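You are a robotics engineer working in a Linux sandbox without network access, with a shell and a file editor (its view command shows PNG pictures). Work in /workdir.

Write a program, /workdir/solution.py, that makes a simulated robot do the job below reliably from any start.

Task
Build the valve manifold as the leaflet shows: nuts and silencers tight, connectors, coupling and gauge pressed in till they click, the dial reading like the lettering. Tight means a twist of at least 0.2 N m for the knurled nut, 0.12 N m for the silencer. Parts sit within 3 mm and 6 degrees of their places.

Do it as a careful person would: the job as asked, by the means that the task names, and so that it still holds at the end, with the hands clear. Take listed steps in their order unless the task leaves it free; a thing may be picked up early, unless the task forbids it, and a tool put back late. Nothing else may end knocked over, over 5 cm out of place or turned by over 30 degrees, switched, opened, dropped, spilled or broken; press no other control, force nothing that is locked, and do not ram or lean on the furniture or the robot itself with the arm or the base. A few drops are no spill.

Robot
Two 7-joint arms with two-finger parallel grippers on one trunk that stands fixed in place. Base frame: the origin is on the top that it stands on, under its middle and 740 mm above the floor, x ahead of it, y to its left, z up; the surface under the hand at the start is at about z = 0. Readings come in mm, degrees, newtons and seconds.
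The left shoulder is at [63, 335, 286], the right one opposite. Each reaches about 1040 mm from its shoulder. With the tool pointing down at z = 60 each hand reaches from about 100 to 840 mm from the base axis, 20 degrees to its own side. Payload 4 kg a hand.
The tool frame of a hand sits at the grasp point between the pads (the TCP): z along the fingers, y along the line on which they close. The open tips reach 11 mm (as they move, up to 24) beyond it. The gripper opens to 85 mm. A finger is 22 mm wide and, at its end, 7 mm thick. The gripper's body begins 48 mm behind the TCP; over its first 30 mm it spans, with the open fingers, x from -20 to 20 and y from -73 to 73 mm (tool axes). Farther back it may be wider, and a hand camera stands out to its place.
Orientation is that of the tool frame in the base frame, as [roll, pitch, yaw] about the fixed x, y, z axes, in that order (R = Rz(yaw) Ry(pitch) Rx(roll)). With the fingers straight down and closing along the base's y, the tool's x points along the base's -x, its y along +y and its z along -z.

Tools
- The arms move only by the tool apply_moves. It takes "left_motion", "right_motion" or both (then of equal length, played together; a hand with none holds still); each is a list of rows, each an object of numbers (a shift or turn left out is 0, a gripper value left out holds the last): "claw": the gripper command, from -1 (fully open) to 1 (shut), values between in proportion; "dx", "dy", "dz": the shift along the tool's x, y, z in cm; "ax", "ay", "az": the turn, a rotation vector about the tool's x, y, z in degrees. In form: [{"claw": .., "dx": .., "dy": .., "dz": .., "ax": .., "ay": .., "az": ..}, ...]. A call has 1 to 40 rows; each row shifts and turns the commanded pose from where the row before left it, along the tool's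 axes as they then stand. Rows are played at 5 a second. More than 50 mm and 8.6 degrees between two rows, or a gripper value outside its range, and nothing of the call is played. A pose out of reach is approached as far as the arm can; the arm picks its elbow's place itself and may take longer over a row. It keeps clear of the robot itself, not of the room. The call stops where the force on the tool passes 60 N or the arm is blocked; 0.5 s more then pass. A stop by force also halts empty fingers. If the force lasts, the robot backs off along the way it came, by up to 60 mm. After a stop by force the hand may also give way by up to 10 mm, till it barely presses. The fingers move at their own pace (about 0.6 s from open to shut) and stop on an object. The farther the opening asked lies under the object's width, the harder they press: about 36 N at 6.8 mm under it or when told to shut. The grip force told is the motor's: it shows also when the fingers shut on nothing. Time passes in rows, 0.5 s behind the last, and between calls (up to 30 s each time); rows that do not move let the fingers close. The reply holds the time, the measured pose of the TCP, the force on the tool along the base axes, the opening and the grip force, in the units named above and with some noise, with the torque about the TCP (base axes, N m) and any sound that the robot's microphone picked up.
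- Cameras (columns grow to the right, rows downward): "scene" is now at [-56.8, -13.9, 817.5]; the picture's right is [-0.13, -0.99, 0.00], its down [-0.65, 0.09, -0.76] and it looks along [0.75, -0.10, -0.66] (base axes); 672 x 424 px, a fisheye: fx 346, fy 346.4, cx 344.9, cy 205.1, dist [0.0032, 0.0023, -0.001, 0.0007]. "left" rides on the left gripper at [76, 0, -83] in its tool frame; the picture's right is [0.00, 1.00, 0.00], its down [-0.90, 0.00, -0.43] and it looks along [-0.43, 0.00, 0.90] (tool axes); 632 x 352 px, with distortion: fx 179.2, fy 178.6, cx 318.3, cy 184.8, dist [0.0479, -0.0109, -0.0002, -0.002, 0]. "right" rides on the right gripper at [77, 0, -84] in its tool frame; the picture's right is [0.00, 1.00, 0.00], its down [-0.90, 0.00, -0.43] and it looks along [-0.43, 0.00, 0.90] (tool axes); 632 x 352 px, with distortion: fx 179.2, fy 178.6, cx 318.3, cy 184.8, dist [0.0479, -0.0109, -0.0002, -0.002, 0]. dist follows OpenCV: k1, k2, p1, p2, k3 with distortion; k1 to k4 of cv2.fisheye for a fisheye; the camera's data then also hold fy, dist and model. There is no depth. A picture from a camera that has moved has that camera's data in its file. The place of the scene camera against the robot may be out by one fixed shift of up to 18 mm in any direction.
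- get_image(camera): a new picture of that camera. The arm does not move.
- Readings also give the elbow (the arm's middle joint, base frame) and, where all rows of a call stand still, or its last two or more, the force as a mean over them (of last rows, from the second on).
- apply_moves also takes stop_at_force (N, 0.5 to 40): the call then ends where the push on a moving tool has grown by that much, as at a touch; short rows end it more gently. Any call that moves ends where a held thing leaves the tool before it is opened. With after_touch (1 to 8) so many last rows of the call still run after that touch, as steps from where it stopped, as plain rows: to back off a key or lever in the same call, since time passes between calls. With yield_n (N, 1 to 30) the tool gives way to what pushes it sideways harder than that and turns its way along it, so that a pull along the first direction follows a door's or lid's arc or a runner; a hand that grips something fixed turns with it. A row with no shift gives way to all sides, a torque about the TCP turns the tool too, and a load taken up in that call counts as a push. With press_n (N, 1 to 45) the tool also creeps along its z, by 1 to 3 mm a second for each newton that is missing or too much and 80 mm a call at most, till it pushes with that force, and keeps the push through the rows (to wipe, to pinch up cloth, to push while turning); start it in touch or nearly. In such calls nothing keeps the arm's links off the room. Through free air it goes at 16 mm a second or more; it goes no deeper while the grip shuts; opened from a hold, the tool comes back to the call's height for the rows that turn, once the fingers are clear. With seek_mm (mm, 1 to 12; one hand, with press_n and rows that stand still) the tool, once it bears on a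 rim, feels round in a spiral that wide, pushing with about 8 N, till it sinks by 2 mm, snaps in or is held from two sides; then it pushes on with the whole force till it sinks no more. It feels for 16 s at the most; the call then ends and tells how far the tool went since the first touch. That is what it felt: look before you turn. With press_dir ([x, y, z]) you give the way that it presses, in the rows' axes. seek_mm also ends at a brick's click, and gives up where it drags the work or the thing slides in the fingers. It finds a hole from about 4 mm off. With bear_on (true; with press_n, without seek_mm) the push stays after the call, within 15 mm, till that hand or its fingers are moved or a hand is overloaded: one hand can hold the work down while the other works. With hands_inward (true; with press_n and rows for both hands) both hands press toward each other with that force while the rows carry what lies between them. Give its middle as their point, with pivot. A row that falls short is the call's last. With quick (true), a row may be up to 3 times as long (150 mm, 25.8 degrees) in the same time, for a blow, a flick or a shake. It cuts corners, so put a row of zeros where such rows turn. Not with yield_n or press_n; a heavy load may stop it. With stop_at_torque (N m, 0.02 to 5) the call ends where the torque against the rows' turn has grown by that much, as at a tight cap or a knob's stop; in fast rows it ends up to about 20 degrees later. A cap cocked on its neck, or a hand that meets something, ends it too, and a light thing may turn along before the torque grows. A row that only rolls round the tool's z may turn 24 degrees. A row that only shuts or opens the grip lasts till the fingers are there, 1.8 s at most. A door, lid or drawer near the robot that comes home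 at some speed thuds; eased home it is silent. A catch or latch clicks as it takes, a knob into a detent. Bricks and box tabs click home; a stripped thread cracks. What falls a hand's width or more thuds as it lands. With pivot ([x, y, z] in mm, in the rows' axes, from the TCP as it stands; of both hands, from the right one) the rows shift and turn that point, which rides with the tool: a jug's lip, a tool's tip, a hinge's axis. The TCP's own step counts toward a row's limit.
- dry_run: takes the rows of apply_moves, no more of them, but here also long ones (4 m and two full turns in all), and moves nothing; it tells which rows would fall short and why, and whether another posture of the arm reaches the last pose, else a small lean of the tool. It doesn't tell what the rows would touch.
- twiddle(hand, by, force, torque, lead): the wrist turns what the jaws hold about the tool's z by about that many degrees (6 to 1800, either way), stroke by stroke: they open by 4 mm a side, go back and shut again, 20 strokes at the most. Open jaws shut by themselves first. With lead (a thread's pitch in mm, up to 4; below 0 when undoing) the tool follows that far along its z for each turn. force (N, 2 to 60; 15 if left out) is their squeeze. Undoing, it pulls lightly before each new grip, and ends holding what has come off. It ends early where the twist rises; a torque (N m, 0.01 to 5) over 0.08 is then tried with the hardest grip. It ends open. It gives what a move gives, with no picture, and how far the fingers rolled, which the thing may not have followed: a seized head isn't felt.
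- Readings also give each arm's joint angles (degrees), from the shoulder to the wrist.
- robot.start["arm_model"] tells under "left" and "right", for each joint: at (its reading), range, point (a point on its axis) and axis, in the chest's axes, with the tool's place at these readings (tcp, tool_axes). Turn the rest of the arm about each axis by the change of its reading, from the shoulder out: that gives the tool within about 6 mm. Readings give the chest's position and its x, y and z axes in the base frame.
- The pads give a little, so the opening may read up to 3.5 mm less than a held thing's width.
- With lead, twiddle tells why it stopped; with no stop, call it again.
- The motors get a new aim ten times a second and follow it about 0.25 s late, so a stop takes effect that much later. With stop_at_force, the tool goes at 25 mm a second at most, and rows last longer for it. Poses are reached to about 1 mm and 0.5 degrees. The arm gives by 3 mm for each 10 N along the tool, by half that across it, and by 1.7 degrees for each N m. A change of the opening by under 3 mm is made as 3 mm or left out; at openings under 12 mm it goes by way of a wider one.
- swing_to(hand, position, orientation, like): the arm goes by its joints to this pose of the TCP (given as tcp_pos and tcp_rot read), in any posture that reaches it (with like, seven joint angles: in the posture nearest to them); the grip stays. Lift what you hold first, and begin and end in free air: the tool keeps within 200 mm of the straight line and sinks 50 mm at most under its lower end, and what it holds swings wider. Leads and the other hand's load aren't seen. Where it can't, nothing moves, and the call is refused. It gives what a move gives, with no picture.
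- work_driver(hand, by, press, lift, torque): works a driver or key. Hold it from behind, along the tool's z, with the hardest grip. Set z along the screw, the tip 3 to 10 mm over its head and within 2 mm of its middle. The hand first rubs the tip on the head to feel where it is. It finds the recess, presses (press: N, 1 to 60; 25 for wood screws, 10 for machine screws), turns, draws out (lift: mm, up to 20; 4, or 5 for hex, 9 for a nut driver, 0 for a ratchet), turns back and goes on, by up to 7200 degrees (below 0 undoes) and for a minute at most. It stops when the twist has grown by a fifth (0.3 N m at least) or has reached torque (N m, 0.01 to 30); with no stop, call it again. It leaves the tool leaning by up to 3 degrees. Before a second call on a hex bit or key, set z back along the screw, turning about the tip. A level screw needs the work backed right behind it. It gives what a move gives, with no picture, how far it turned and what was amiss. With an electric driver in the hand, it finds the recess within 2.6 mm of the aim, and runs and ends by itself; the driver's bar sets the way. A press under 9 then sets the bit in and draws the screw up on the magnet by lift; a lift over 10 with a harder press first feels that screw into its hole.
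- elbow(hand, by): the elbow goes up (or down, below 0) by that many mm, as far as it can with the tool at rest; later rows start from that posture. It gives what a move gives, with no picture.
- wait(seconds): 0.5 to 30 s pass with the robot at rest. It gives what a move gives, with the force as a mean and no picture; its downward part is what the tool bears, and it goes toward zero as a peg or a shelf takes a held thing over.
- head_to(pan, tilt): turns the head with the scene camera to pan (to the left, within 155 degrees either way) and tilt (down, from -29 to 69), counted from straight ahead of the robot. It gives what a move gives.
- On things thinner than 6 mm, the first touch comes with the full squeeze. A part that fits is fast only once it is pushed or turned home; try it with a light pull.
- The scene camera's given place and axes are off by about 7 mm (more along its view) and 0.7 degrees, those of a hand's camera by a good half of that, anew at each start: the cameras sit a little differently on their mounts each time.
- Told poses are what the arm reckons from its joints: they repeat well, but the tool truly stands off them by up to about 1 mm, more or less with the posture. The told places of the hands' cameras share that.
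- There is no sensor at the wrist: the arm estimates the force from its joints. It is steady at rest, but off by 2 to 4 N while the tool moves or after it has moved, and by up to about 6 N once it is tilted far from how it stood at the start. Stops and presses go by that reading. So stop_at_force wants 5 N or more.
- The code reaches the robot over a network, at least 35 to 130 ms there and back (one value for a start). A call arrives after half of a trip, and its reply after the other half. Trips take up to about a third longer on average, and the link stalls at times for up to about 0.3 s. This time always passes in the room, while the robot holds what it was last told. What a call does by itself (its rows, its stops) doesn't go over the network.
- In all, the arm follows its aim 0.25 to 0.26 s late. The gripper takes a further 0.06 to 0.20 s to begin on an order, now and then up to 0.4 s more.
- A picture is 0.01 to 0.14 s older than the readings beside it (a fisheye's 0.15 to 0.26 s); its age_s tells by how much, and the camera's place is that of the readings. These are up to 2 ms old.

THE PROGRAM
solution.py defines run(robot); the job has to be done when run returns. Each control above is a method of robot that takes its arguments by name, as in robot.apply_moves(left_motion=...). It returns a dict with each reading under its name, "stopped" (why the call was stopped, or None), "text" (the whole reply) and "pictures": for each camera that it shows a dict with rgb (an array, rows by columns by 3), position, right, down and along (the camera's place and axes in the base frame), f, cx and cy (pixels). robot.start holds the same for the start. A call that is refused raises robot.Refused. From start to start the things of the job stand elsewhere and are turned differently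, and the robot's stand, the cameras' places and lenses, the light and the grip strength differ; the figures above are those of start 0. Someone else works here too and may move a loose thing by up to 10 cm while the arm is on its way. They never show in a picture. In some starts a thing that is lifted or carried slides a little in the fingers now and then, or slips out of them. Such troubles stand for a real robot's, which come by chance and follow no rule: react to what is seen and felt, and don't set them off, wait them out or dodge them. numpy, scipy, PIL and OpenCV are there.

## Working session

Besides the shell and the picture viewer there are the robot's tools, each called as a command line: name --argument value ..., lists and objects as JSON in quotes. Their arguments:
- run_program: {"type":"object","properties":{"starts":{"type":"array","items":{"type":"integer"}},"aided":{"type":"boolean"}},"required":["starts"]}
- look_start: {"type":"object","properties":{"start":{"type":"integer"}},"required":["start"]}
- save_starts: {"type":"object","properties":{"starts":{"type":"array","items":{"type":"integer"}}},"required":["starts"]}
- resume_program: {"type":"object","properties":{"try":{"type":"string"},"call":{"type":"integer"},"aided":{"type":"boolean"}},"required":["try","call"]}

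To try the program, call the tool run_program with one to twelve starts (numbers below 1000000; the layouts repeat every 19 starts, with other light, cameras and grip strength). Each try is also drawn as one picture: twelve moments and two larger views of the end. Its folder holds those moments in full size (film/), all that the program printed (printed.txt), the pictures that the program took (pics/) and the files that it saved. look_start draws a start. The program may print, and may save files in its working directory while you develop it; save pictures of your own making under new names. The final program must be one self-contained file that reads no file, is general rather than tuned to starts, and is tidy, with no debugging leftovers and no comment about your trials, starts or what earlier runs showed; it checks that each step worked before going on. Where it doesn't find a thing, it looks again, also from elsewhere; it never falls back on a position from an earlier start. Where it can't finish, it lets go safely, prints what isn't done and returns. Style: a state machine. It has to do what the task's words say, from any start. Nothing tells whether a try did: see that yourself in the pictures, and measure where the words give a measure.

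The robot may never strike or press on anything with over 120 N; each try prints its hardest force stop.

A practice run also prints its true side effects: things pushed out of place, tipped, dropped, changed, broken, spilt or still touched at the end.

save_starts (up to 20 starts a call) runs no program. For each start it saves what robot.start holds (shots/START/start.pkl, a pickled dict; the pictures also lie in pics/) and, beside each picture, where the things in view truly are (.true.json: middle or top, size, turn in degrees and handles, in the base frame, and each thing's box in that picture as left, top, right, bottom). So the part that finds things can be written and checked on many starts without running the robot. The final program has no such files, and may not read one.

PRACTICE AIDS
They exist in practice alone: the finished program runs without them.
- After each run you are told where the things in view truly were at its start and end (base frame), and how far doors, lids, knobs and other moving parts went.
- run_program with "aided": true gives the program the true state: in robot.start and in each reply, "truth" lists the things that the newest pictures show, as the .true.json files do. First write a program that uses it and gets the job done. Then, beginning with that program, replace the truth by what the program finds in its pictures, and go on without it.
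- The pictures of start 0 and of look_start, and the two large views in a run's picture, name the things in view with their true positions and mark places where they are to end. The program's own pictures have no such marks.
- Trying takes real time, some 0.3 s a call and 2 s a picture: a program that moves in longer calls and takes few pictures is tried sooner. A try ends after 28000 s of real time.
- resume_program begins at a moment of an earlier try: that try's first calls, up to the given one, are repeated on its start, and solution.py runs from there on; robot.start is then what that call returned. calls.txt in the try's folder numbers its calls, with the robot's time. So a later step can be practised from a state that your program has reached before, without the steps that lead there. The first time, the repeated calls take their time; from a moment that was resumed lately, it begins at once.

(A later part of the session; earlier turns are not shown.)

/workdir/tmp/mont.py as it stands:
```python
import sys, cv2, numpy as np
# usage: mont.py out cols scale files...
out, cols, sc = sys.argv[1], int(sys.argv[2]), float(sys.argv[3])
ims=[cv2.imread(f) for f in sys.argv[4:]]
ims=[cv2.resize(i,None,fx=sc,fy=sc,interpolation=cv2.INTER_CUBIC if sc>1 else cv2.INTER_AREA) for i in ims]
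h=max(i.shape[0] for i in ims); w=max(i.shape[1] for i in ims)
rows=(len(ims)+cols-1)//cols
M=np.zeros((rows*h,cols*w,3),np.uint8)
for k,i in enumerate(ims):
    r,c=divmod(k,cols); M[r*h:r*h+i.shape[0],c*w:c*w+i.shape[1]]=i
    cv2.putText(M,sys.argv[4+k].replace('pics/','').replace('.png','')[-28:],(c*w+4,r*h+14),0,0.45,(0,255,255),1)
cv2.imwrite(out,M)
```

View /workdir/tmp/m.png

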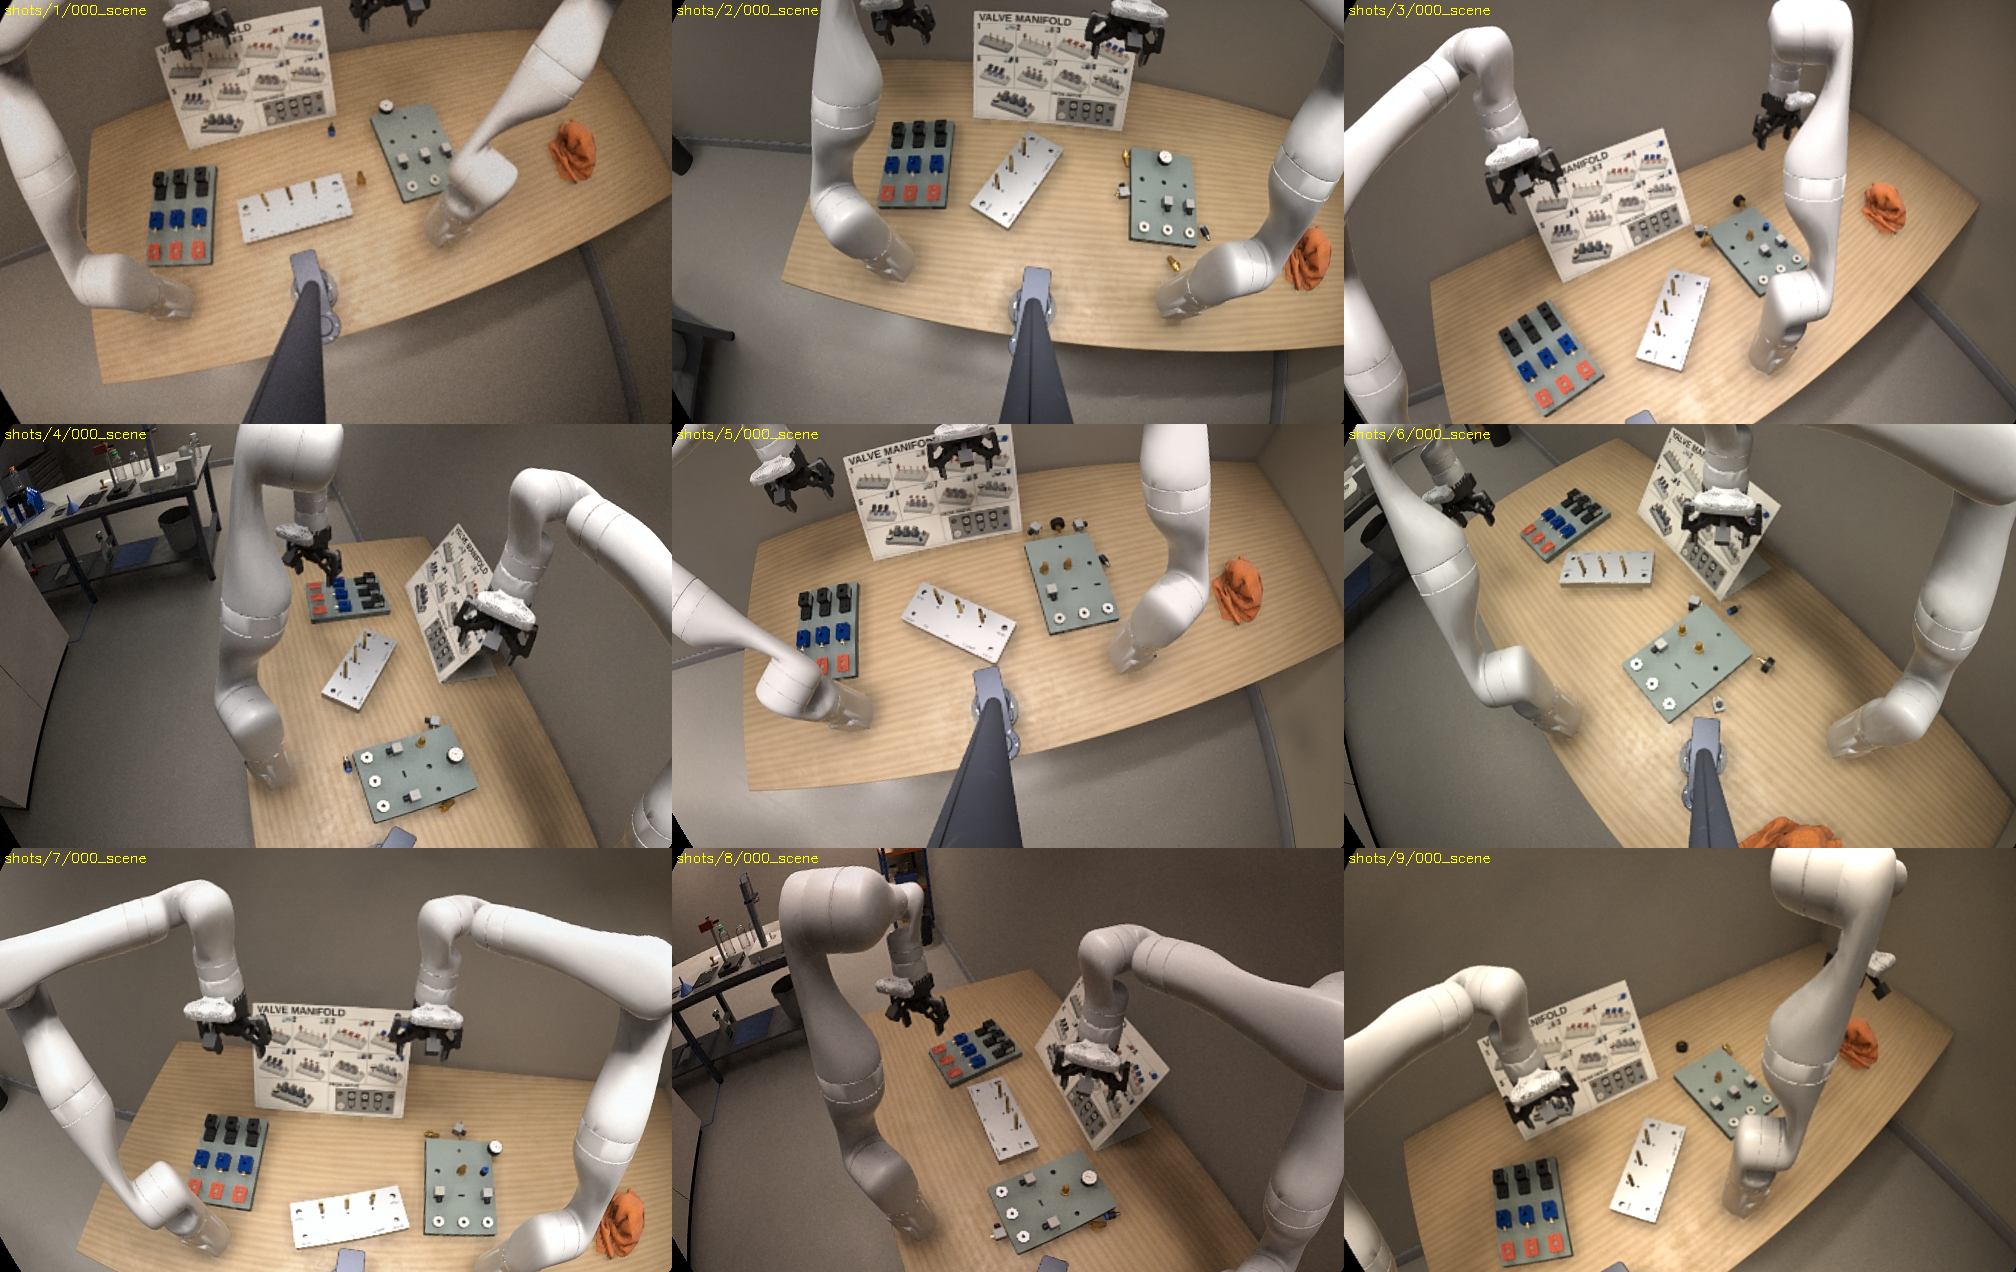

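View /workdir/tmp/m2.png

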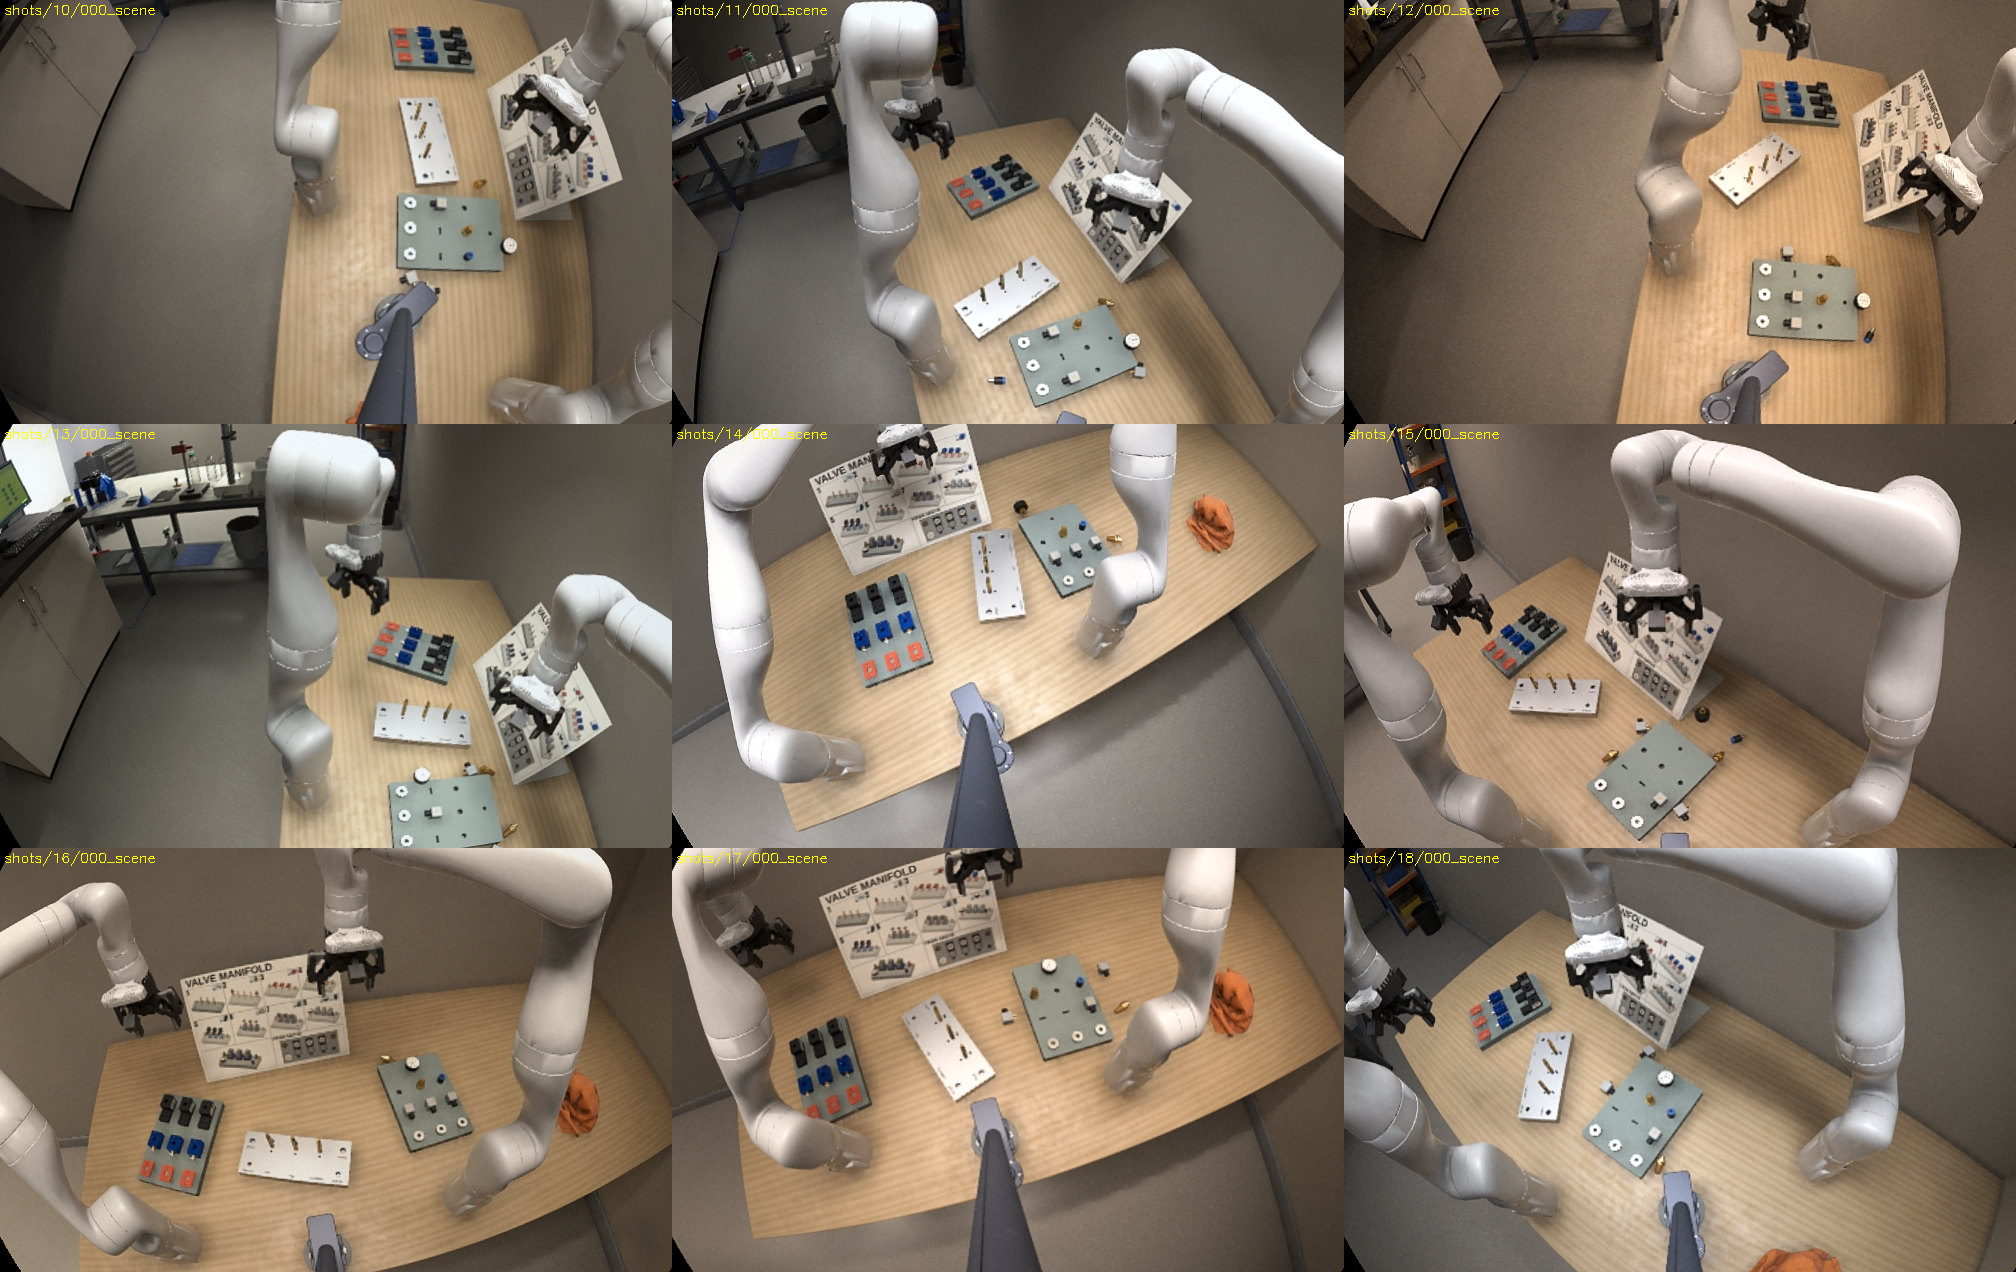

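```bash
cd /workdir; ls -R runs; python3 tmp/mont.py tmp/m.png 1 2.2 runs/002_start1/pics/000_scene.png runs/002_start1/pics/000_left.png; python3 - <<'E'
import json,glob,pickle
names=set()
for s in range(19):
    d=pickle.load(open(f'shots/{s}/start.pkl','rb'))
    print(s,d['left_tcp_pos'],d['left_tcp_rot'],d['right_tcp_pos'],d['right_tcp_rot'],d['left_joint angles'],d['right_joint angles'], d['arm_model']['left']['point'][0], d['pictures']['left']['f'],d['pictures']['right']['f'],d['pictures']['scene']['f'],d['pictures']['left']['rgb'].shape)
    for c in ['scene','left','right']:
        for t in json.load(open(f'shots/{s}/pics/000_{c}.true.json'))['things']:
            names.add((t['name'],tuple(t['size']),tuple(t.keys())))
for n in names: print(n)
E
```

```text
runs:
002_start1

runs/002_start1:
pics

runs/002_start1/pics:
000_left.json
000_left.png
000_right.json
000_right.png
000_scene.json
000_scene.png
0 [543.1, -11.9, 300.4] [-179.9, 0.0, -179.8] [450.7, -392.0, 270.1] [180.0, 0.0, 180.0] [30.4, 41.9, -12.2, 47.1, 8.1, 91.6, 140.4] [29.2, 17.7, 50.9, 98.5, -14.5, 70.7, -154.8] [60.0, 330.0, -128.3] 179.2 179.2 346.0 (352, 632, 3)
1 [534.9, 94.9, 266.6] [-180.0, 0.0, -180.0] [375.8, -264.7, 357.6] [180.0, 0.1, -179.9] [10.5, 35.1, -29.4, 69.5, 16.7, 79.5, 141.6] [119.3, -29.3, 73.5, 97.4, 28.0, 91.4, 132.8] [60.0, 330.0, -128.3] 179.2 179.2 346.0 (352, 632, 3)
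2 [509.3, 365.6, 274.4] [180.0, 0.1, 179.9] [446.8, -105.5, 326.4] [-179.9, -0.1, 179.9] [36.1, 30.9, 65.9, 88.1, -28.5, 79.5, -147.9] [12.8, 21.2, -25.7, 79.0, 9.1, 82.0, 141.7] [60.0, 330.0, -128.3] 179.2 179.2 346.0 (352, 632, 3)
3 [460.1, -5.2, 358.2] [-179.9, 0.0, -180.0] [435.9, -613.3, 276.6] [-179.9, 0.0, 179.9] [21.0, 34.5, -40.8, 56.5, 21.8, 95.5, 125.8] [-24.4, 23.9, 19.2, 82.7, -7.9, 74.7, -135.9] [60.0, 330.0, -128.3] 179.2 179.2 346.0 (352, 632, 3)
4 [435.6, 460.5, 268.9] [180.0, 0.0, -180.0] [374.2, 29.2, 333.1] [179.9, -0.1, -180.0] [18.5, 18.1, 50.4, 98.3, -14.7, 70.6, -144.5] [52.5, 22.9, 6.3, 72.8, -2.6, 84.5, 133.6] [60.0, 330.0, -128.3] 179.2 179.2 346.0 (352, 632, 3)
5 [453.6, 300.4, 296.1] [180.0, 0.1, -180.0] [458.0, -41.4, 262.9] [180.0, 0.1, -180.0] [129.4, -41.0, 85.2, 95.6, 41.0, 88.8, 133.3] [28.3, 27.5, -12.0, 79.3, 5.8, 73.7, 139.4] [60.0, 330.0, -128.3] 179.2 179.2 346.0 (352, 632, 3)
6 [447.5, 604.7, 249.9] [-180.0, 0.0, 180.0] [376.3, 1.4, 271.8] [-180.0, 0.0, 179.9] [-20.5, 25.9, 22.9, 85.3, -10.4, 70.9, -135.2] [46.2, 22.1, 0.0, 85.4, 0.0, 72.5, 133.8] [60.0, 330.0, -128.3] 179.2 179.2 346.0 (352, 632, 3)
7 [372.1, 270.6, 326.0] [-179.9, 0.1, -180.0] [448.9, -100.6, 289.2] [180.0, 0.1, -180.0] [-56.7, 28.1, -98.3, 100.1, 27.9, 84.8, 134.7] [8.7, 23.9, -32.7, 83.6, 13.1, 76.2, 137.7] [60.0, 330.0, -128.3] 179.2 179.2 346.0 (352, 632, 3)
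8 [412.7, 449.3, 286.2] [180.0, 0.0, 180.0] [373.7, 42.9, 269.4] [-180.0, 0.0, 179.9] [17.0, 12.0, 44.0, 100.1, -8.7, 71.5, -150.9] [50.6, 26.0, 1.4, 79.7, -0.7, 74.3, 130.7] [60.0, 330.0, -128.3] 179.2 179.2 346.0 (352, 632, 3)
9 [372.7, -57.4, 227.8] [-179.9, 0.1, 180.0] [172.7, -660.8, 343.5] [-180.0, 0.0, -180.0] [51.3, 29.1, 0.5, 82.5, -0.3, 68.2, 129.3] [-44.9, 5.2, 29.5, 94.9, -2.6, 80.6, -105.3] [60.0, 330.0, -128.3] 179.2 179.2 346.0 (352, 632, 3)
10 [429.6, 646.5, 265.2] [-180.0, 0.0, 180.0] [371.0, 63.7, 302.1] [180.0, 0.0, 179.9] [-37.2, 26.0, 5.5, 80.5, -2.5, 73.6, -137.1] [52.6, 27.0, 1.8, 72.1, -0.8, 80.9, 129.1] [60.0, 330.0, -128.3] 179.2 179.2 346.0 (352, 632, 3)
11 [430.7, 538.3, 303.6] [180.0, 0.0, -180.0] [372.3, 56.1, 319.9] [179.9, 0.0, -180.0] [-3.5, 18.0, 35.9, 88.4, -10.7, 77.0, -139.6] [51.2, 25.9, 0.5, 70.5, -0.2, 83.6, 129.2] [60.0, 330.0, -128.3] 179.2 179.2 346.0 (352, 632, 3)
12 [461.7, 479.0, 342.9] [179.9, 0.0, 180.0] [375.9, 19.2, 324.5] [-180.0, 0.0, 179.9] [6.0, 17.6, 37.3, 81.8, -10.6, 84.1, -148.9] [48.2, 22.2, 0.8, 75.4, -0.3, 82.4, 132.5] [60.0, 330.0, -128.3] 179.2 179.2 346.0 (352, 632, 3)
13 [388.7, 492.3, 300.8] [180.0, 0.0, 180.0] [372.3, 54.2, 262.8] [179.9, 0.0, 180.0] [2.2, 9.4, 34.0, 98.8, -5.4, 73.5, -147.0] [51.8, 27.3, 1.8, 78.9, -0.9, 73.8, 130.0] [60.0, 330.0, -128.3] 179.2 179.2 346.0 (352, 632, 3)
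14 [535.8, -87.9, 247.7] [-180.0, 0.0, 179.7] [470.3, -580.1, 316.1] [179.8, 0.1, 179.7] [35.1, 50.6, -19.2, 40.7, 14.7, 90.3, 132.8] [-10.6, 25.5, 34.1, 75.4, -14.3, 83.3, -136.5] [60.0, 330.0, -128.3] 179.2 179.2 346.0 (352, 632, 3)
15 [446.3, 460.8, 301.7] [179.9, 0.0, 179.8] [376.1, 11.6, 353.8] [180.0, 0.0, 180.0] [8.4, 15.6, 35.8, 91.8, -9.3, 75.6, -151.0] [48.1, 21.0, 1.5, 71.7, -0.5, 87.3, 133.4] [60.0, 330.0, -128.3] 179.2 179.2 346.0 (352, 632, 3)
16 [464.1, 283.2, 294.7] [180.0, 0.0, -180.0] [442.3, -128.1, 339.0] [180.0, 0.1, 180.0] [-38.0, 28.4, -68.6, 90.5, 26.8, 79.5, 146.9] [5.3, 19.6, -32.6, 80.0, 10.5, 83.3, 142.5] [60.0, 330.0, -128.3] 179.2 179.2 346.0 (352, 632, 3)
17 [485.7, 383.5, 247.9] [-180.0, -0.1, -179.8] [444.2, -118.5, 291.1] [179.9, 0.1, 180.0] [38.0, 32.2, 71.5, 95.5, -31.4, 75.7, -141.1] [4.5, 22.5, -35.4, 85.8, 13.2, 75.8, 139.0] [60.0, 330.0, -128.3] 179.2 179.2 346.0 (352, 632, 3)
18 [359.1, 514.7, 335.2] [-179.9, 0.1, 179.9] [369.1, 68.3, 319.5] [-180.0, 0.0, 180.0] [-6.0, 5.6, 29.2, 96.0, -2.9, 79.0, -144.3] [54.2, 27.0, 3.8, 68.8, -1.8, 84.2, 129.4] [60.0, 330.0, -128.3] 179.2 179.2 346.0 (352, 632, 3)
('seal plate', (32.0, 42.0, 4.0), ('name', 'centre', 'size', 'yaw', 'tilt', 'foot_top_z'))
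('coil connector', (24.0, 38.0, 36.0), ('name', 'centre', 'size', 'yaw', 'tilt', 'foot_top_z', 'box'))
('valve manifold', (260.0, 110.0, 97.0), ('name', 'centre', 'size', 'yaw', 'tilt', 'foot_top_z'))
('solenoid coil', (30.0, 70.0, 32.0), ('name', 'centre', 'size', 'yaw', 'tilt', 'foot_top_z', 'box'))
('coil connector', (24.0, 38.0, 36.0), ('name', 'centre', 'size', 'yaw', 'tilt', 'foot_top_z'))
('valve body', (32.0, 52.0, 29.0), ('name', 'centre', 'size', 'yaw', 'tilt', 'foot_top_z', 'box'))
('knurled nut', (25.0, 25.0, 13.0), ('name', 'centre', 'size', 'yaw', 'tilt', 'foot_top_z', 'box'))
('silencer', (23.0, 23.0, 44.0), ('name', 'centre', 'size', 'yaw', 'tilt', 'foot_top_z'))
('solenoid coil', (30.0, 70.0, 32.0), ('name', 'centre', 'size', 'yaw', 'tilt', 'foot_top_z'))
('silencer', (23.0, 23.0, 44.0), ('name', 'centre', 'size', 'yaw', 'tilt', 'foot_top_z', 'box'))
('knurled nut', (25.0, 25.0, 13.0), ('name', 'centre', 'size', 'yaw', 'tilt', 'foot_top_z'))
('seal plate', (32.0, 42.0, 4.0), ('name', 'centre', 'size', 'yaw', 'tilt', 'foot_top_z', 'box'))
('valve body', (32.0, 52.0, 29.0), ('name', 'centre', 'size', 'yaw', 'tilt', 'foot_top_z'))
('valve manifold', (260.0, 110.0, 97.0), ('name', 'centre', 'size', 'yaw', 'tilt', 'foot_top_z', 'box'))
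```

View /workdir/tmp/m.png

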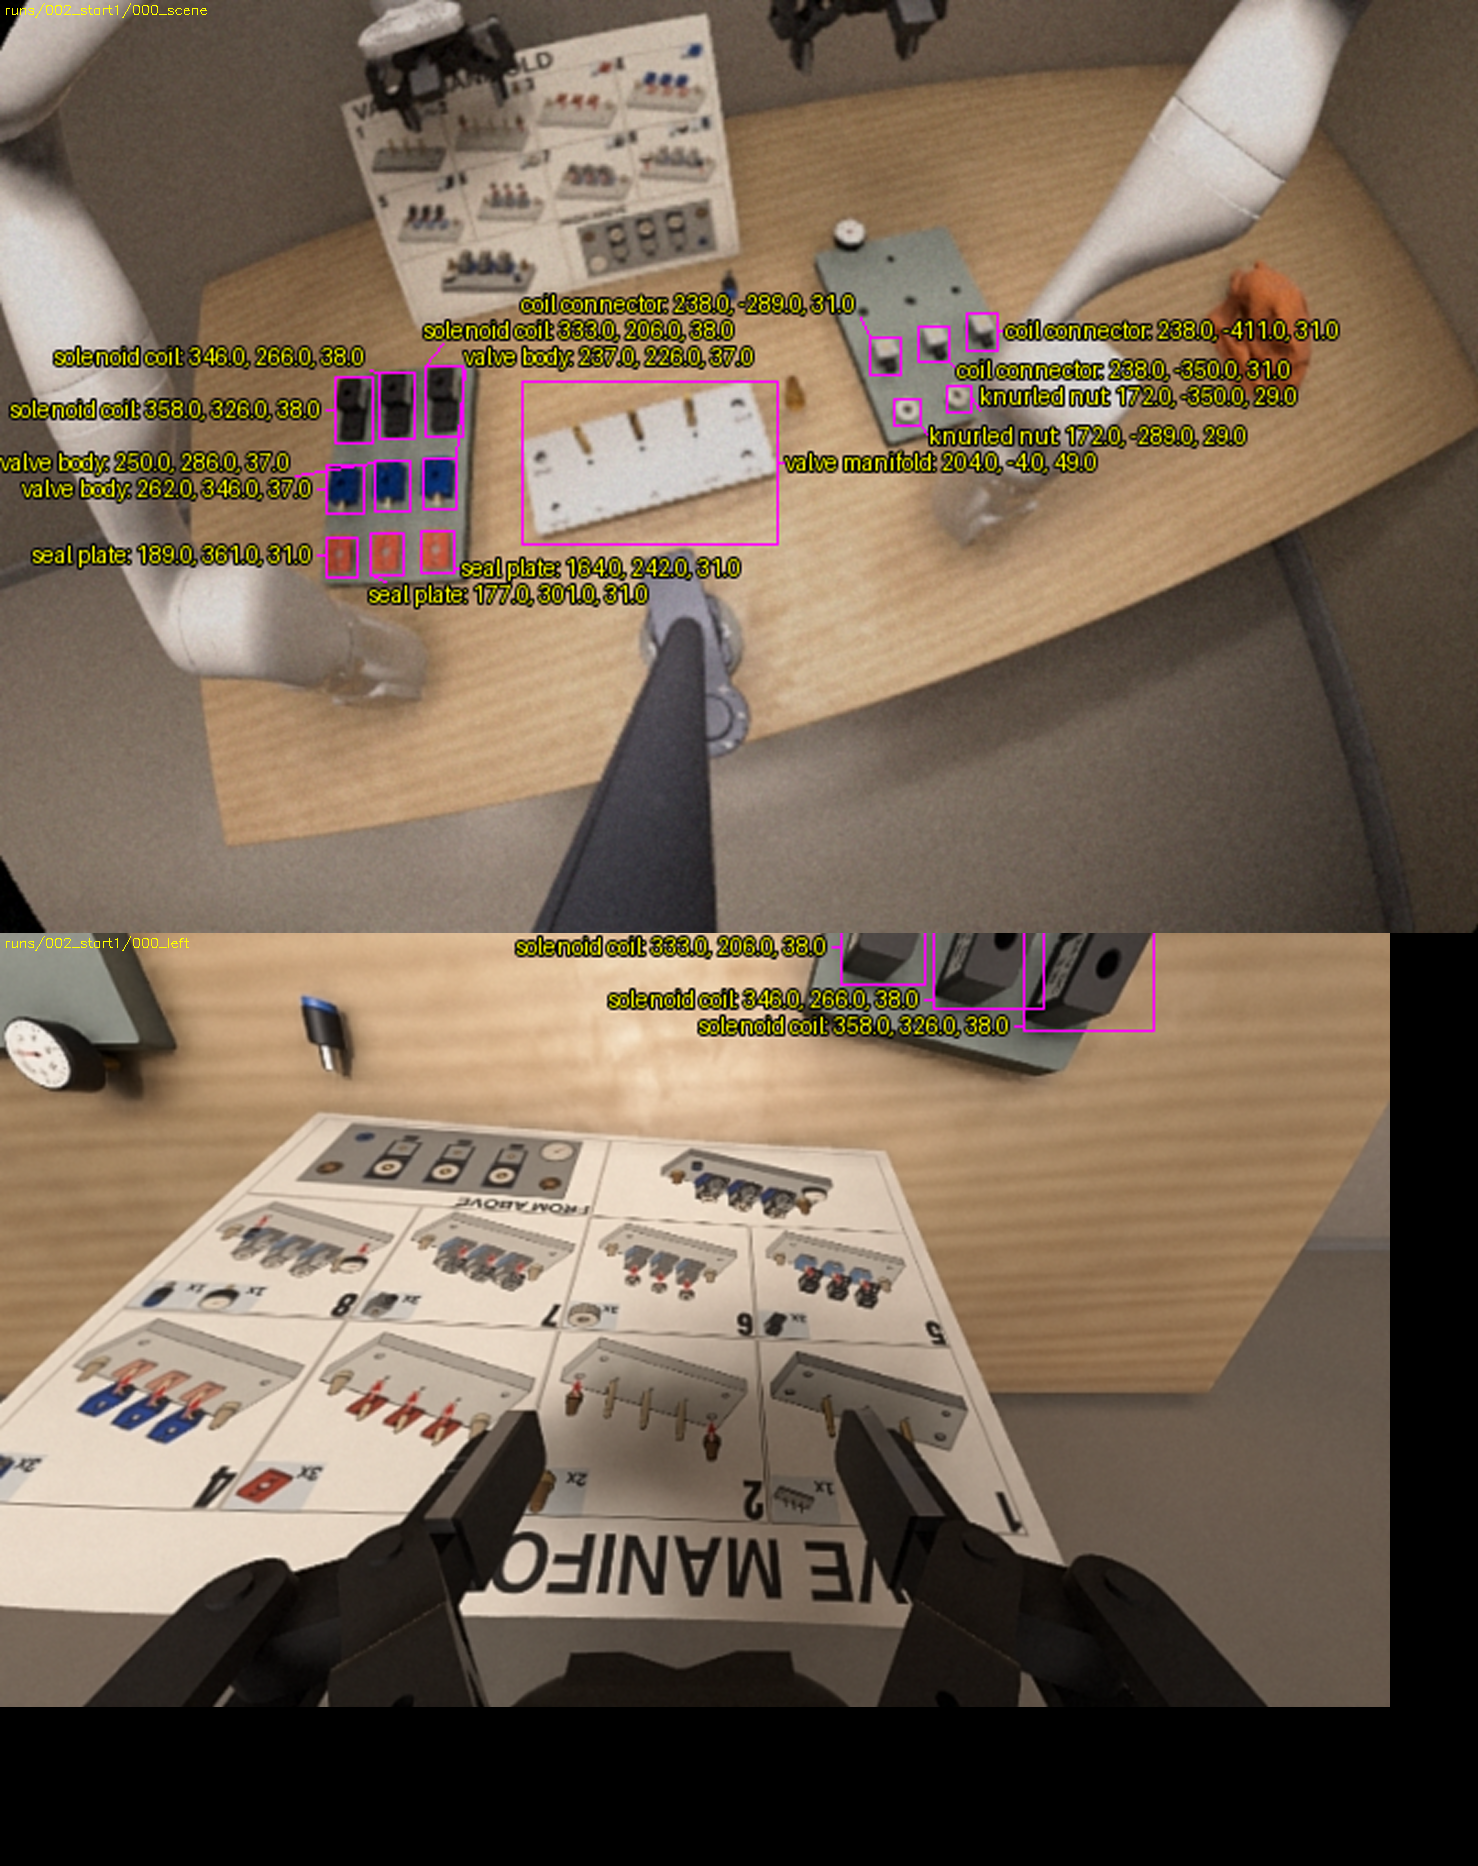

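```bash
cd /workdir; mkdir -p src; cat > src/explib.py <<'E'
import numpy as np, cv2, pickle, json, time, math
from scipy.spatial.transform import Rotation as Rot

def rpy(a): return Rot.from_euler('xyz', a, degrees=True).as_matrix()
def to_rpy(R): return [float(v) for v in Rot.from_matrix(R).as_euler('xyz', degrees=True)]
def rz(a): return Rot.from_euler('z', a, degrees=True).as_matrix()
def ry(a): return Rot.from_euler('y', a, degrees=True).as_matrix()
def rx(a): return Rot.from_euler('x', a, degrees=True).as_matrix()
DOWN = rpy([180, 0, 180])
def down(yaw=0, pitch=0):
    return rz(yaw) @ ry(-pitch) @ DOWN

class Ex:
    def __init__(s, robot):
        s.r = robot; s.last = robot.start; s.cmd = {}; s.n = 0; s.shots = []
        for h in ('left', 'right'): s.sync(h)
    def pose(s, h): return np.array(s.last[h + '_tcp_pos'], float), rpy(s.last[h + '_tcp_rot'])
    def sync(s, h): s.cmd[h] = s.pose(h)
    def rows(s, h, p, R, step=45., turn=8., claw=None):
        p0, R0 = s.cmd[h]
        p = np.array(p, float)
        rv = Rot.from_matrix(R0.T @ R).as_rotvec(degrees=True)
        n = max(1, int(math.ceil(max(np.linalg.norm(p - p0) / step, np.linalg.norm(rv) / turn))))
        out = []
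        for i in range(n):
            Ri = R0 @ Rot.from_rotvec(rv * i / n, degrees=True).as_matrix()
            d = Ri.T @ (p - p0) / n / 10
            row = dict(dx=d[0], dy=d[1], dz=d[2], ax=rv[0] / n, ay=rv[1] / n, az=rv[2] / n)
            if claw is not None: row['claw'] = claw
            out.append({k: float(v) for k, v in row.items()})
        return out
    def move(s, h, p, R=None, step=45., turn=8., claw=None, tail=0, **kw):
        if R is None: R = s.cmd[h][1]
        rows = s.rows(h, p, R, step, turn, claw) + [{'dx': 0.}] * tail
        for i in range(0, len(rows), 40):
            s.last = s.r.apply_moves(**{h + '_motion': rows[i:i + 40]}, **kw)
            if s.last['stopped']: break
        s.cmd[h] = (np.array(p, float), R)
        q, Q = s.pose(h)
        err = np.linalg.norm(q - p)
        if s.last['stopped'] or err > 5:
            print('  stopped', s.last['stopped'], 'err', np.round(q - p, 1)); s.sync(h)
        return s.last
    def grip(s, h, w):
        c = float(np.clip(1 - 2 * w / 85., -1, 1))
        s.last = s.r.apply_moves(**{h + '_motion': [{'claw': c}]})
        return s.last
    def snap(s, cam, tag=''):
        r = s.r.get_image(camera=cam)
        d = {k: v for k, v in r.items() if k != 'pictures'}
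        for k, v in s.last.items():
            if k not in d and k != 'pictures': d[k] = v
        d['pic'] = r['pictures'][cam]; d['cam'] = cam; d['tag'] = tag
        s.shots.append(d)
        return d
    def save(s):
        pickle.dump(s.shots, open('shots.pkl', 'wb'))
    def look_from(s, h, campos, R):
        return s.move(h, np.array(campos, float) - R @ np.array([76., 0, -83]), R, tail=1)
E
cat > src/cam.py <<'E'
import numpy as np, cv2
def rays(p, uv):
    uv=np.asarray(uv,float).reshape(-1,1,2)
    K=np.array([[p['f'],0,p['cx']],[0,p['fy'],p['cy']],[0,0,1.]])
    if p['model']=='fisheye': n=cv2.fisheye.undistortPoints(uv,K,np.array(p['dist'],float))
    else: n=cv2.undistortPoints(uv,K,np.array(p['dist'],float))
    n=n.reshape(-1,2)
    d=n[:,:1]*np.array(p['right'])+n[:,1:]*np.array(p['down'])+np.array(p['along'])
    return d/np.linalg.norm(d,axis=1,keepdims=True)
def onz(p,uv,z):
    d=rays(p,uv); o=np.array(p['position'])
    return o+d*((z-o[2])/d[:,2:3])
def tri(obs):
    A=np.zeros((3,3));b=np.zeros(3)
    for p,uv in obs:
        d=rays(p,[uv])[0]; M=np.eye(3)-np.outer(d,d); A+=M; b+=M@np.array(p['position'])
    return np.linalg.solve(A,b)
E
python3 - <<'E'
import sys,pickle; sys.path.insert(0,'src')
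from cam import *
d=pickle.load(open('shots/1/start.pkl','rb'))['pictures']
S,L=d['scene'],d['left']
print(tri([(S,(420/2.2,330/2.2)),(L,(884/2.2,(1151-933)/2.2))]))
print(tri([(S,(740/2.2,252/2.2)),(L,(318/2.2,(1112-933)/2.2))]))
print(tri([(S,(341/2.2,103/2.2)),(L,(1095/2.2,(1625-933)/2.2))]))
E
```

```text
[461.25280543 249.26147034   6.93234955]
[ 435.8634366  -153.42693908   35.01084797]
[649.11843141 266.82104833 243.37052847]
```

```bash
cd /workdir; cat > src/e1.py <<'E'

def run(robot):
    e = Ex(robot)
    import os
    print(os.getcwd(), os.listdir('.'))
    e.move('right', [300, -400, 300])
    c = np.array([548, 48, 128.]); n = np.array([-0.78, 0.05, 0.62]); n /= np.linalg.norm(n)
    u = np.array([-0.06, -1, 0]); u /= np.linalg.norm(u); v = np.cross(n, u)
    print(v)
    R = down(-3.5, 8)
    e.move('left', [400, 95, 330], R)
    e.look_from('left', c + n * 260, down(-3.5, 26)); e.snap('left', 'all')
    for b in (75, 0, -75):
        for a in ((-140, -50, 50, 140) if b != 0 else (140, 50, -50, -140)):
            e.look_from('left', c + u * a + v * b + n * 150, down(-3.5, 24)); e.snap('left', f'{a},{b}')
    e.move('left', [350, 100, 300], down(0))
    e.move('left', [270, 290, 110], down(-12), tail=1); e.snap('left', 'trayA')
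    e.move('left', [200, 300, 80], down(-12), tail=1); e.snap('left', 'seal')
    e.move('left', [260, 286, 85], down(-12), tail=1); e.snap('left', 'body')
    e.move('left', [360, 266, 90], down(-12), tail=1); e.snap('left', 'coil')
    e.move('left', [250, 286, 110], down(78), tail=1); e.snap('left', 'body')
    e.move('left', [250, 230, 90], down(78), tail=1); e.snap('left', 'body')
    e.move('left', [300, 200, 200], down(0), tail=1)
    e.move('left', [260, 0, 140], down(0), tail=1); e.snap('left', 'plate')
    e.move('left', [260, 80, 130], down(0), tail=1); e.snap('left', 'plate')
    e.move('left', [260, -80, 130], down(0), tail=1); e.snap('left', 'plate')
    e.move('left', [300, 250, 300], down(0))
    e.move('right', [260, -350, 90], down(0), tail=1); e.snap('right', 'nuts')
    e.move('right', [340, -350, 90], down(0), tail=1); e.snap('right', 'conn')
    e.move('right', [420, -290, 100], down(0), tail=1); e.snap('right', 'gauge')
    e.move('right', [370, -140, 100], down(0), tail=1); e.snap('right', 'coupling')
    e.move('right', [290, -190, 80], down(0), tail=1); e.snap('right', 'sil')
    e.move('right', [300, -350, 300], down(0), tail=1)
    r = robot.head_to(pan=0, tilt=65); print(r['text'])
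    e.snap('scene')
    e.save()
E
cat src/explib.py src/e1.py > solution.py
```

```text
(no output)
```

run_program --starts '[1]' --aided true

```text
start 1: the program ran to its end; ended at 60 s after 62 calls; force stops 0; side effects: none; picture: runs/003_start1/film.png
truly, at the start (base frame, mm): valve manifold middle [204.0, -4.0, 49.0], turned -91.0 degrees; seal plate middle [189.0, 361.0, 31.0], turned -102.0 degrees; valve body middle [262.0, 346.0, 37.0], turned -102.0 degrees; solenoid coil middle [358.0, 326.0, 38.0], turned -102.0 degrees; seal plate middle [177.0, 301.0, 31.0], turned -102.0 degrees; valve body middle [250.0, 286.0, 37.0], turned -102.0 degrees; solenoid coil middle [346.0, 266.0, 38.0], turned -102.0 degrees; seal plate middle [164.0, 242.0, 31.0], turned -102.0 degrees; valve body middle [237.0, 226.0, 37.0], turned -102.0 degrees; solenoid coil middle [333.0, 206.0, 38.0], turned -102.0 degrees; knurled nut middle [172.0, -289.0, 29.0], turned -180.0 degrees; coil connector middle [238.0, -289.0, 31.0], turned -90.0 degrees; knurled nut middle [172.0, -350.0, 29.0], turned -180.0 degrees; coil connector middle [238.0, -350.0, 31.0], turned -90.0 degrees; knurled nut middle [172.0, -411.0, 29.0], turned -180.0 degrees; coil connector middle [238.0, -411.0, 31.0], turned -90.0 degrees
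truly, at the end (base frame, mm): valve manifold middle [204.0, -4.0, 49.0], turned -91.0 degrees; seal plate middle [189.0, 361.0, 31.0], turned -102.0 degrees; valve body middle [262.0, 346.0, 37.0], turned -102.0 degrees; solenoid coil middle [358.0, 326.0, 38.0], turned -102.0 degrees; seal plate middle [177.0, 301.0, 31.0], turned -102.0 degrees; valve body middle [250.0, 286.0, 37.0], turned -102.0 degrees; solenoid coil middle [346.0, 266.0, 38.0], turned -102.0 degrees; seal plate middle [164.0, 242.0, 31.0], turned -102.0 degrees; valve body middle [237.0, 226.0, 37.0], turned -102.0 degrees; solenoid coil middle [333.0, 206.0, 38.0], turned -102.0 degrees; knurled nut middle [172.0, -289.0, 29.0], turned -180.0 degrees; coil connector middle [238.0, -289.0, 31.0], turned -90.0 degrees; knurled nut middle [172.0, -350.0, 29.0], turned -180.0 degrees; coil connector middle [238.0, -350.0, 31.0], turned -90.0 degrees; knurled nut middle [172.0, -411.0, 29.0], turned -180.0 degrees; coil connector middle [238.0, -411.0, 31.0], turned -90.0 degrees
/workdir/runs/003_start1 ['.link', 'solution.py', 'printed.txt', 'pics']
[ 0.62034654 -0.03722079  0.78343764]
  stopped None err [57.9 -7.4 24.6]
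  stopped None err [ 5.4 -7.  29. ]
time: 59.5
left_tcp_pos: [297.5, 249.1, 299.9]
left_tcp_rot: [179.8, 0.2, -179.8]
left_wrist_force: [0.1, -1.0, 1.1]
left_wrist_torque: [0.16, -0.17, 0.09]
left_gripper_width: 85.3
left_grasp_force: 0.0
left_joint angles: [-48.2, 44.6, -120.6, 112.9, 37.5, 93.1, 100.6]
left_elbow: [243.1, 556.9, 588.8]
right_tcp_pos: [300.4, -350.3, 299.5]
right_tcp_rot: [180.0, 0.1, 180.0]
right_wrist_force: [0.9, 1.1, 2.4]
right_wrist_torque: [-0.29, 0.2, -0.08]
right_gripper_width: 85.3
right_grasp_force: 0.1
right_joint angles: [105.0, -47.2, 52.4, 116.6, 35.8, 95.4, 120.4]
right_elbow: [147.0, -623.1, 574.8]
chest position: [-0.1, -0.1, 286.0]
chest axes: [[1.0, 0.0, 0.0], [0.0, 1.0, 0.0], [0.0, 0.0, 1.0]]
head pan, tilt: [0.0, 65.1]
```

```bash
cd /workdir; ls runs/003_start1 runs/003_start1/pics | head -100; cat runs/003_start1/calls.txt | cut -c1-200 | head -70; cat > tmp/showshots.py <<'E'
import sys,pickle,cv2,numpy as np
# showshots.py run out cols scale idx... [flip]
run,out,cols,sc=sys.argv[1],sys.argv[2],int(sys.argv[3]),float(sys.argv[4])
S=pickle.load(open(f'runs/{run}/shots.pkl','rb'))
args=sys.argv[5:]
flip='flip' in args
crop=[a for a in args if a.startswith('crop=')]
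idx=[]
for a in args:
    if a=='flip' or a.startswith('crop='): continue
    if '-' in a: b,c=a.split('-'); idx+=list(range(int(b),int(c)+1))
    else: idx.append(int(a))
ims=[]
for i in idx:
    im=S[i]['pic']['rgb'][:,:,::-1]
    if crop:
        x0,y0,x1,y1=map(int,crop[0][5:].split(',')); im=im[y0:y1,x0:x1]
    if flip: im=im[::-1,::-1]
    im=cv2.resize(np.ascontiguousarray(im),None,fx=sc,fy=sc,interpolation=cv2.INTER_CUBIC)
    cv2.putText(im,f"{i} {S[i]['tag']}",(4,16),0,0.55,(0,255,255),1); ims.append(im)
h=max(i.shape[0] for i in ims); w=max(i.shape[1] for i in ims)
rows=(len(ims)+cols-1)//cols
M=np.zeros((rows*h,cols*w,3),np.uint8)
for k,i in enumerate(ims):
    r,c=divmod(k,cols); M[r*h:r*h+i.shape[0],c*w:c*w+i.shape[1]]=i
cv2.imwrite(out,M)
E
python3 tmp/showshots.py 003_start1 tmp/m.png 3 1 0-12 flip
```

```text
runs/003_start1:
calls.txt
film
film.png
pics
printed.txt
shots.pkl
solution.py

runs/003_start1/pics:
000_left.json
000_left.png
000_right.json
000_right.png
000_scene.json
000_scene.png
004_left.json
004_left.png
007_left.json
007_left.png
009_left.json
009_left.png
011_left.json
011_left.png
013_left.json
013_left.png
016_left.json
016_left.png
018_left.json
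018_left.png
020_left.json
020_left.png
022_left.json
022_left.png
025_left.json
025_left.png
027_left.json
027_left.png
029_left.json
029_left.png
031_left.json
031_left.png
035_left.json
035_left.png
037_left.json
037_left.png
040_left.json
040_left.png
042_left.json
042_left.png
044_left.json
044_left.png
047_left.json
047_left.png
050_left.json
050_left.png
053_left.json
053_left.png
055_left.json
055_left.png
059_right.json
059_right.png
061_right.json
061_right.png
063_right.json
063_right.png
065_right.json
065_right.png
068_right.json
068_right.png
071_scene.json
071_scene.png
1 1.4 s apply_moves
2 2.9 s apply_moves
3 4.3 s apply_moves
4 4.4 s get_image
5 6.2 s apply_moves
6 6.3 s get_image
7 7.7 s apply_moves
8 7.8 s get_image
9 9.2 s apply_moves
10 9.3 s get_image
11 10.7 s apply_moves
12 10.8 s get_image
13 12.0 s apply_moves
14 12.1 s get_image
15 13.5 s apply_moves
16 13.6 s get_image
17 15.0 s apply_moves
18 15.1 s get_image
19 16.5 s apply_moves
20 16.6 s get_image
21 17.8 s apply_moves
22 17.9 s get_image
23 19.4 s apply_moves
24 19.6 s get_image
25 21.0 s apply_moves
26 21.1 s get_image
27 22.5 s apply_moves
28 22.6 s get_image
29 24.6 s apply_moves
30 26.8 s apply_moves
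31 26.9 s get_image
32 28.3 s apply_moves
33 28.4 s get_image
34 31.9 s apply_moves
35 32.0 s get_image
36 33.4 s apply_moves
37 33.5 s get_image
38 36.7 s apply_moves
39 36.8 s get_image
40 38.1 s apply_moves
41 38.2 s get_image
42 41.0 s apply_moves
43 42.8 s apply_moves
44 42.9 s get_image
45 44.1 s apply_moves
46 44.2 s get_image
47 45.8 s apply_moves
48 45.9 s get_image
49 48.3 s apply_moves
50 49.9 s apply_moves
51 50.0 s get_image
52 51.2 s apply_moves
53 51.3 s get_image
54 52.7 s apply_moves
55 52.8 s get_image
56 54.4 s apply_moves
57 54.5 s get_image
58 55.9 s apply_moves
59 56.0 s get_image
60 58.2 s apply_moves
61 59.5 s head_to
62 59.5 s get_image
```

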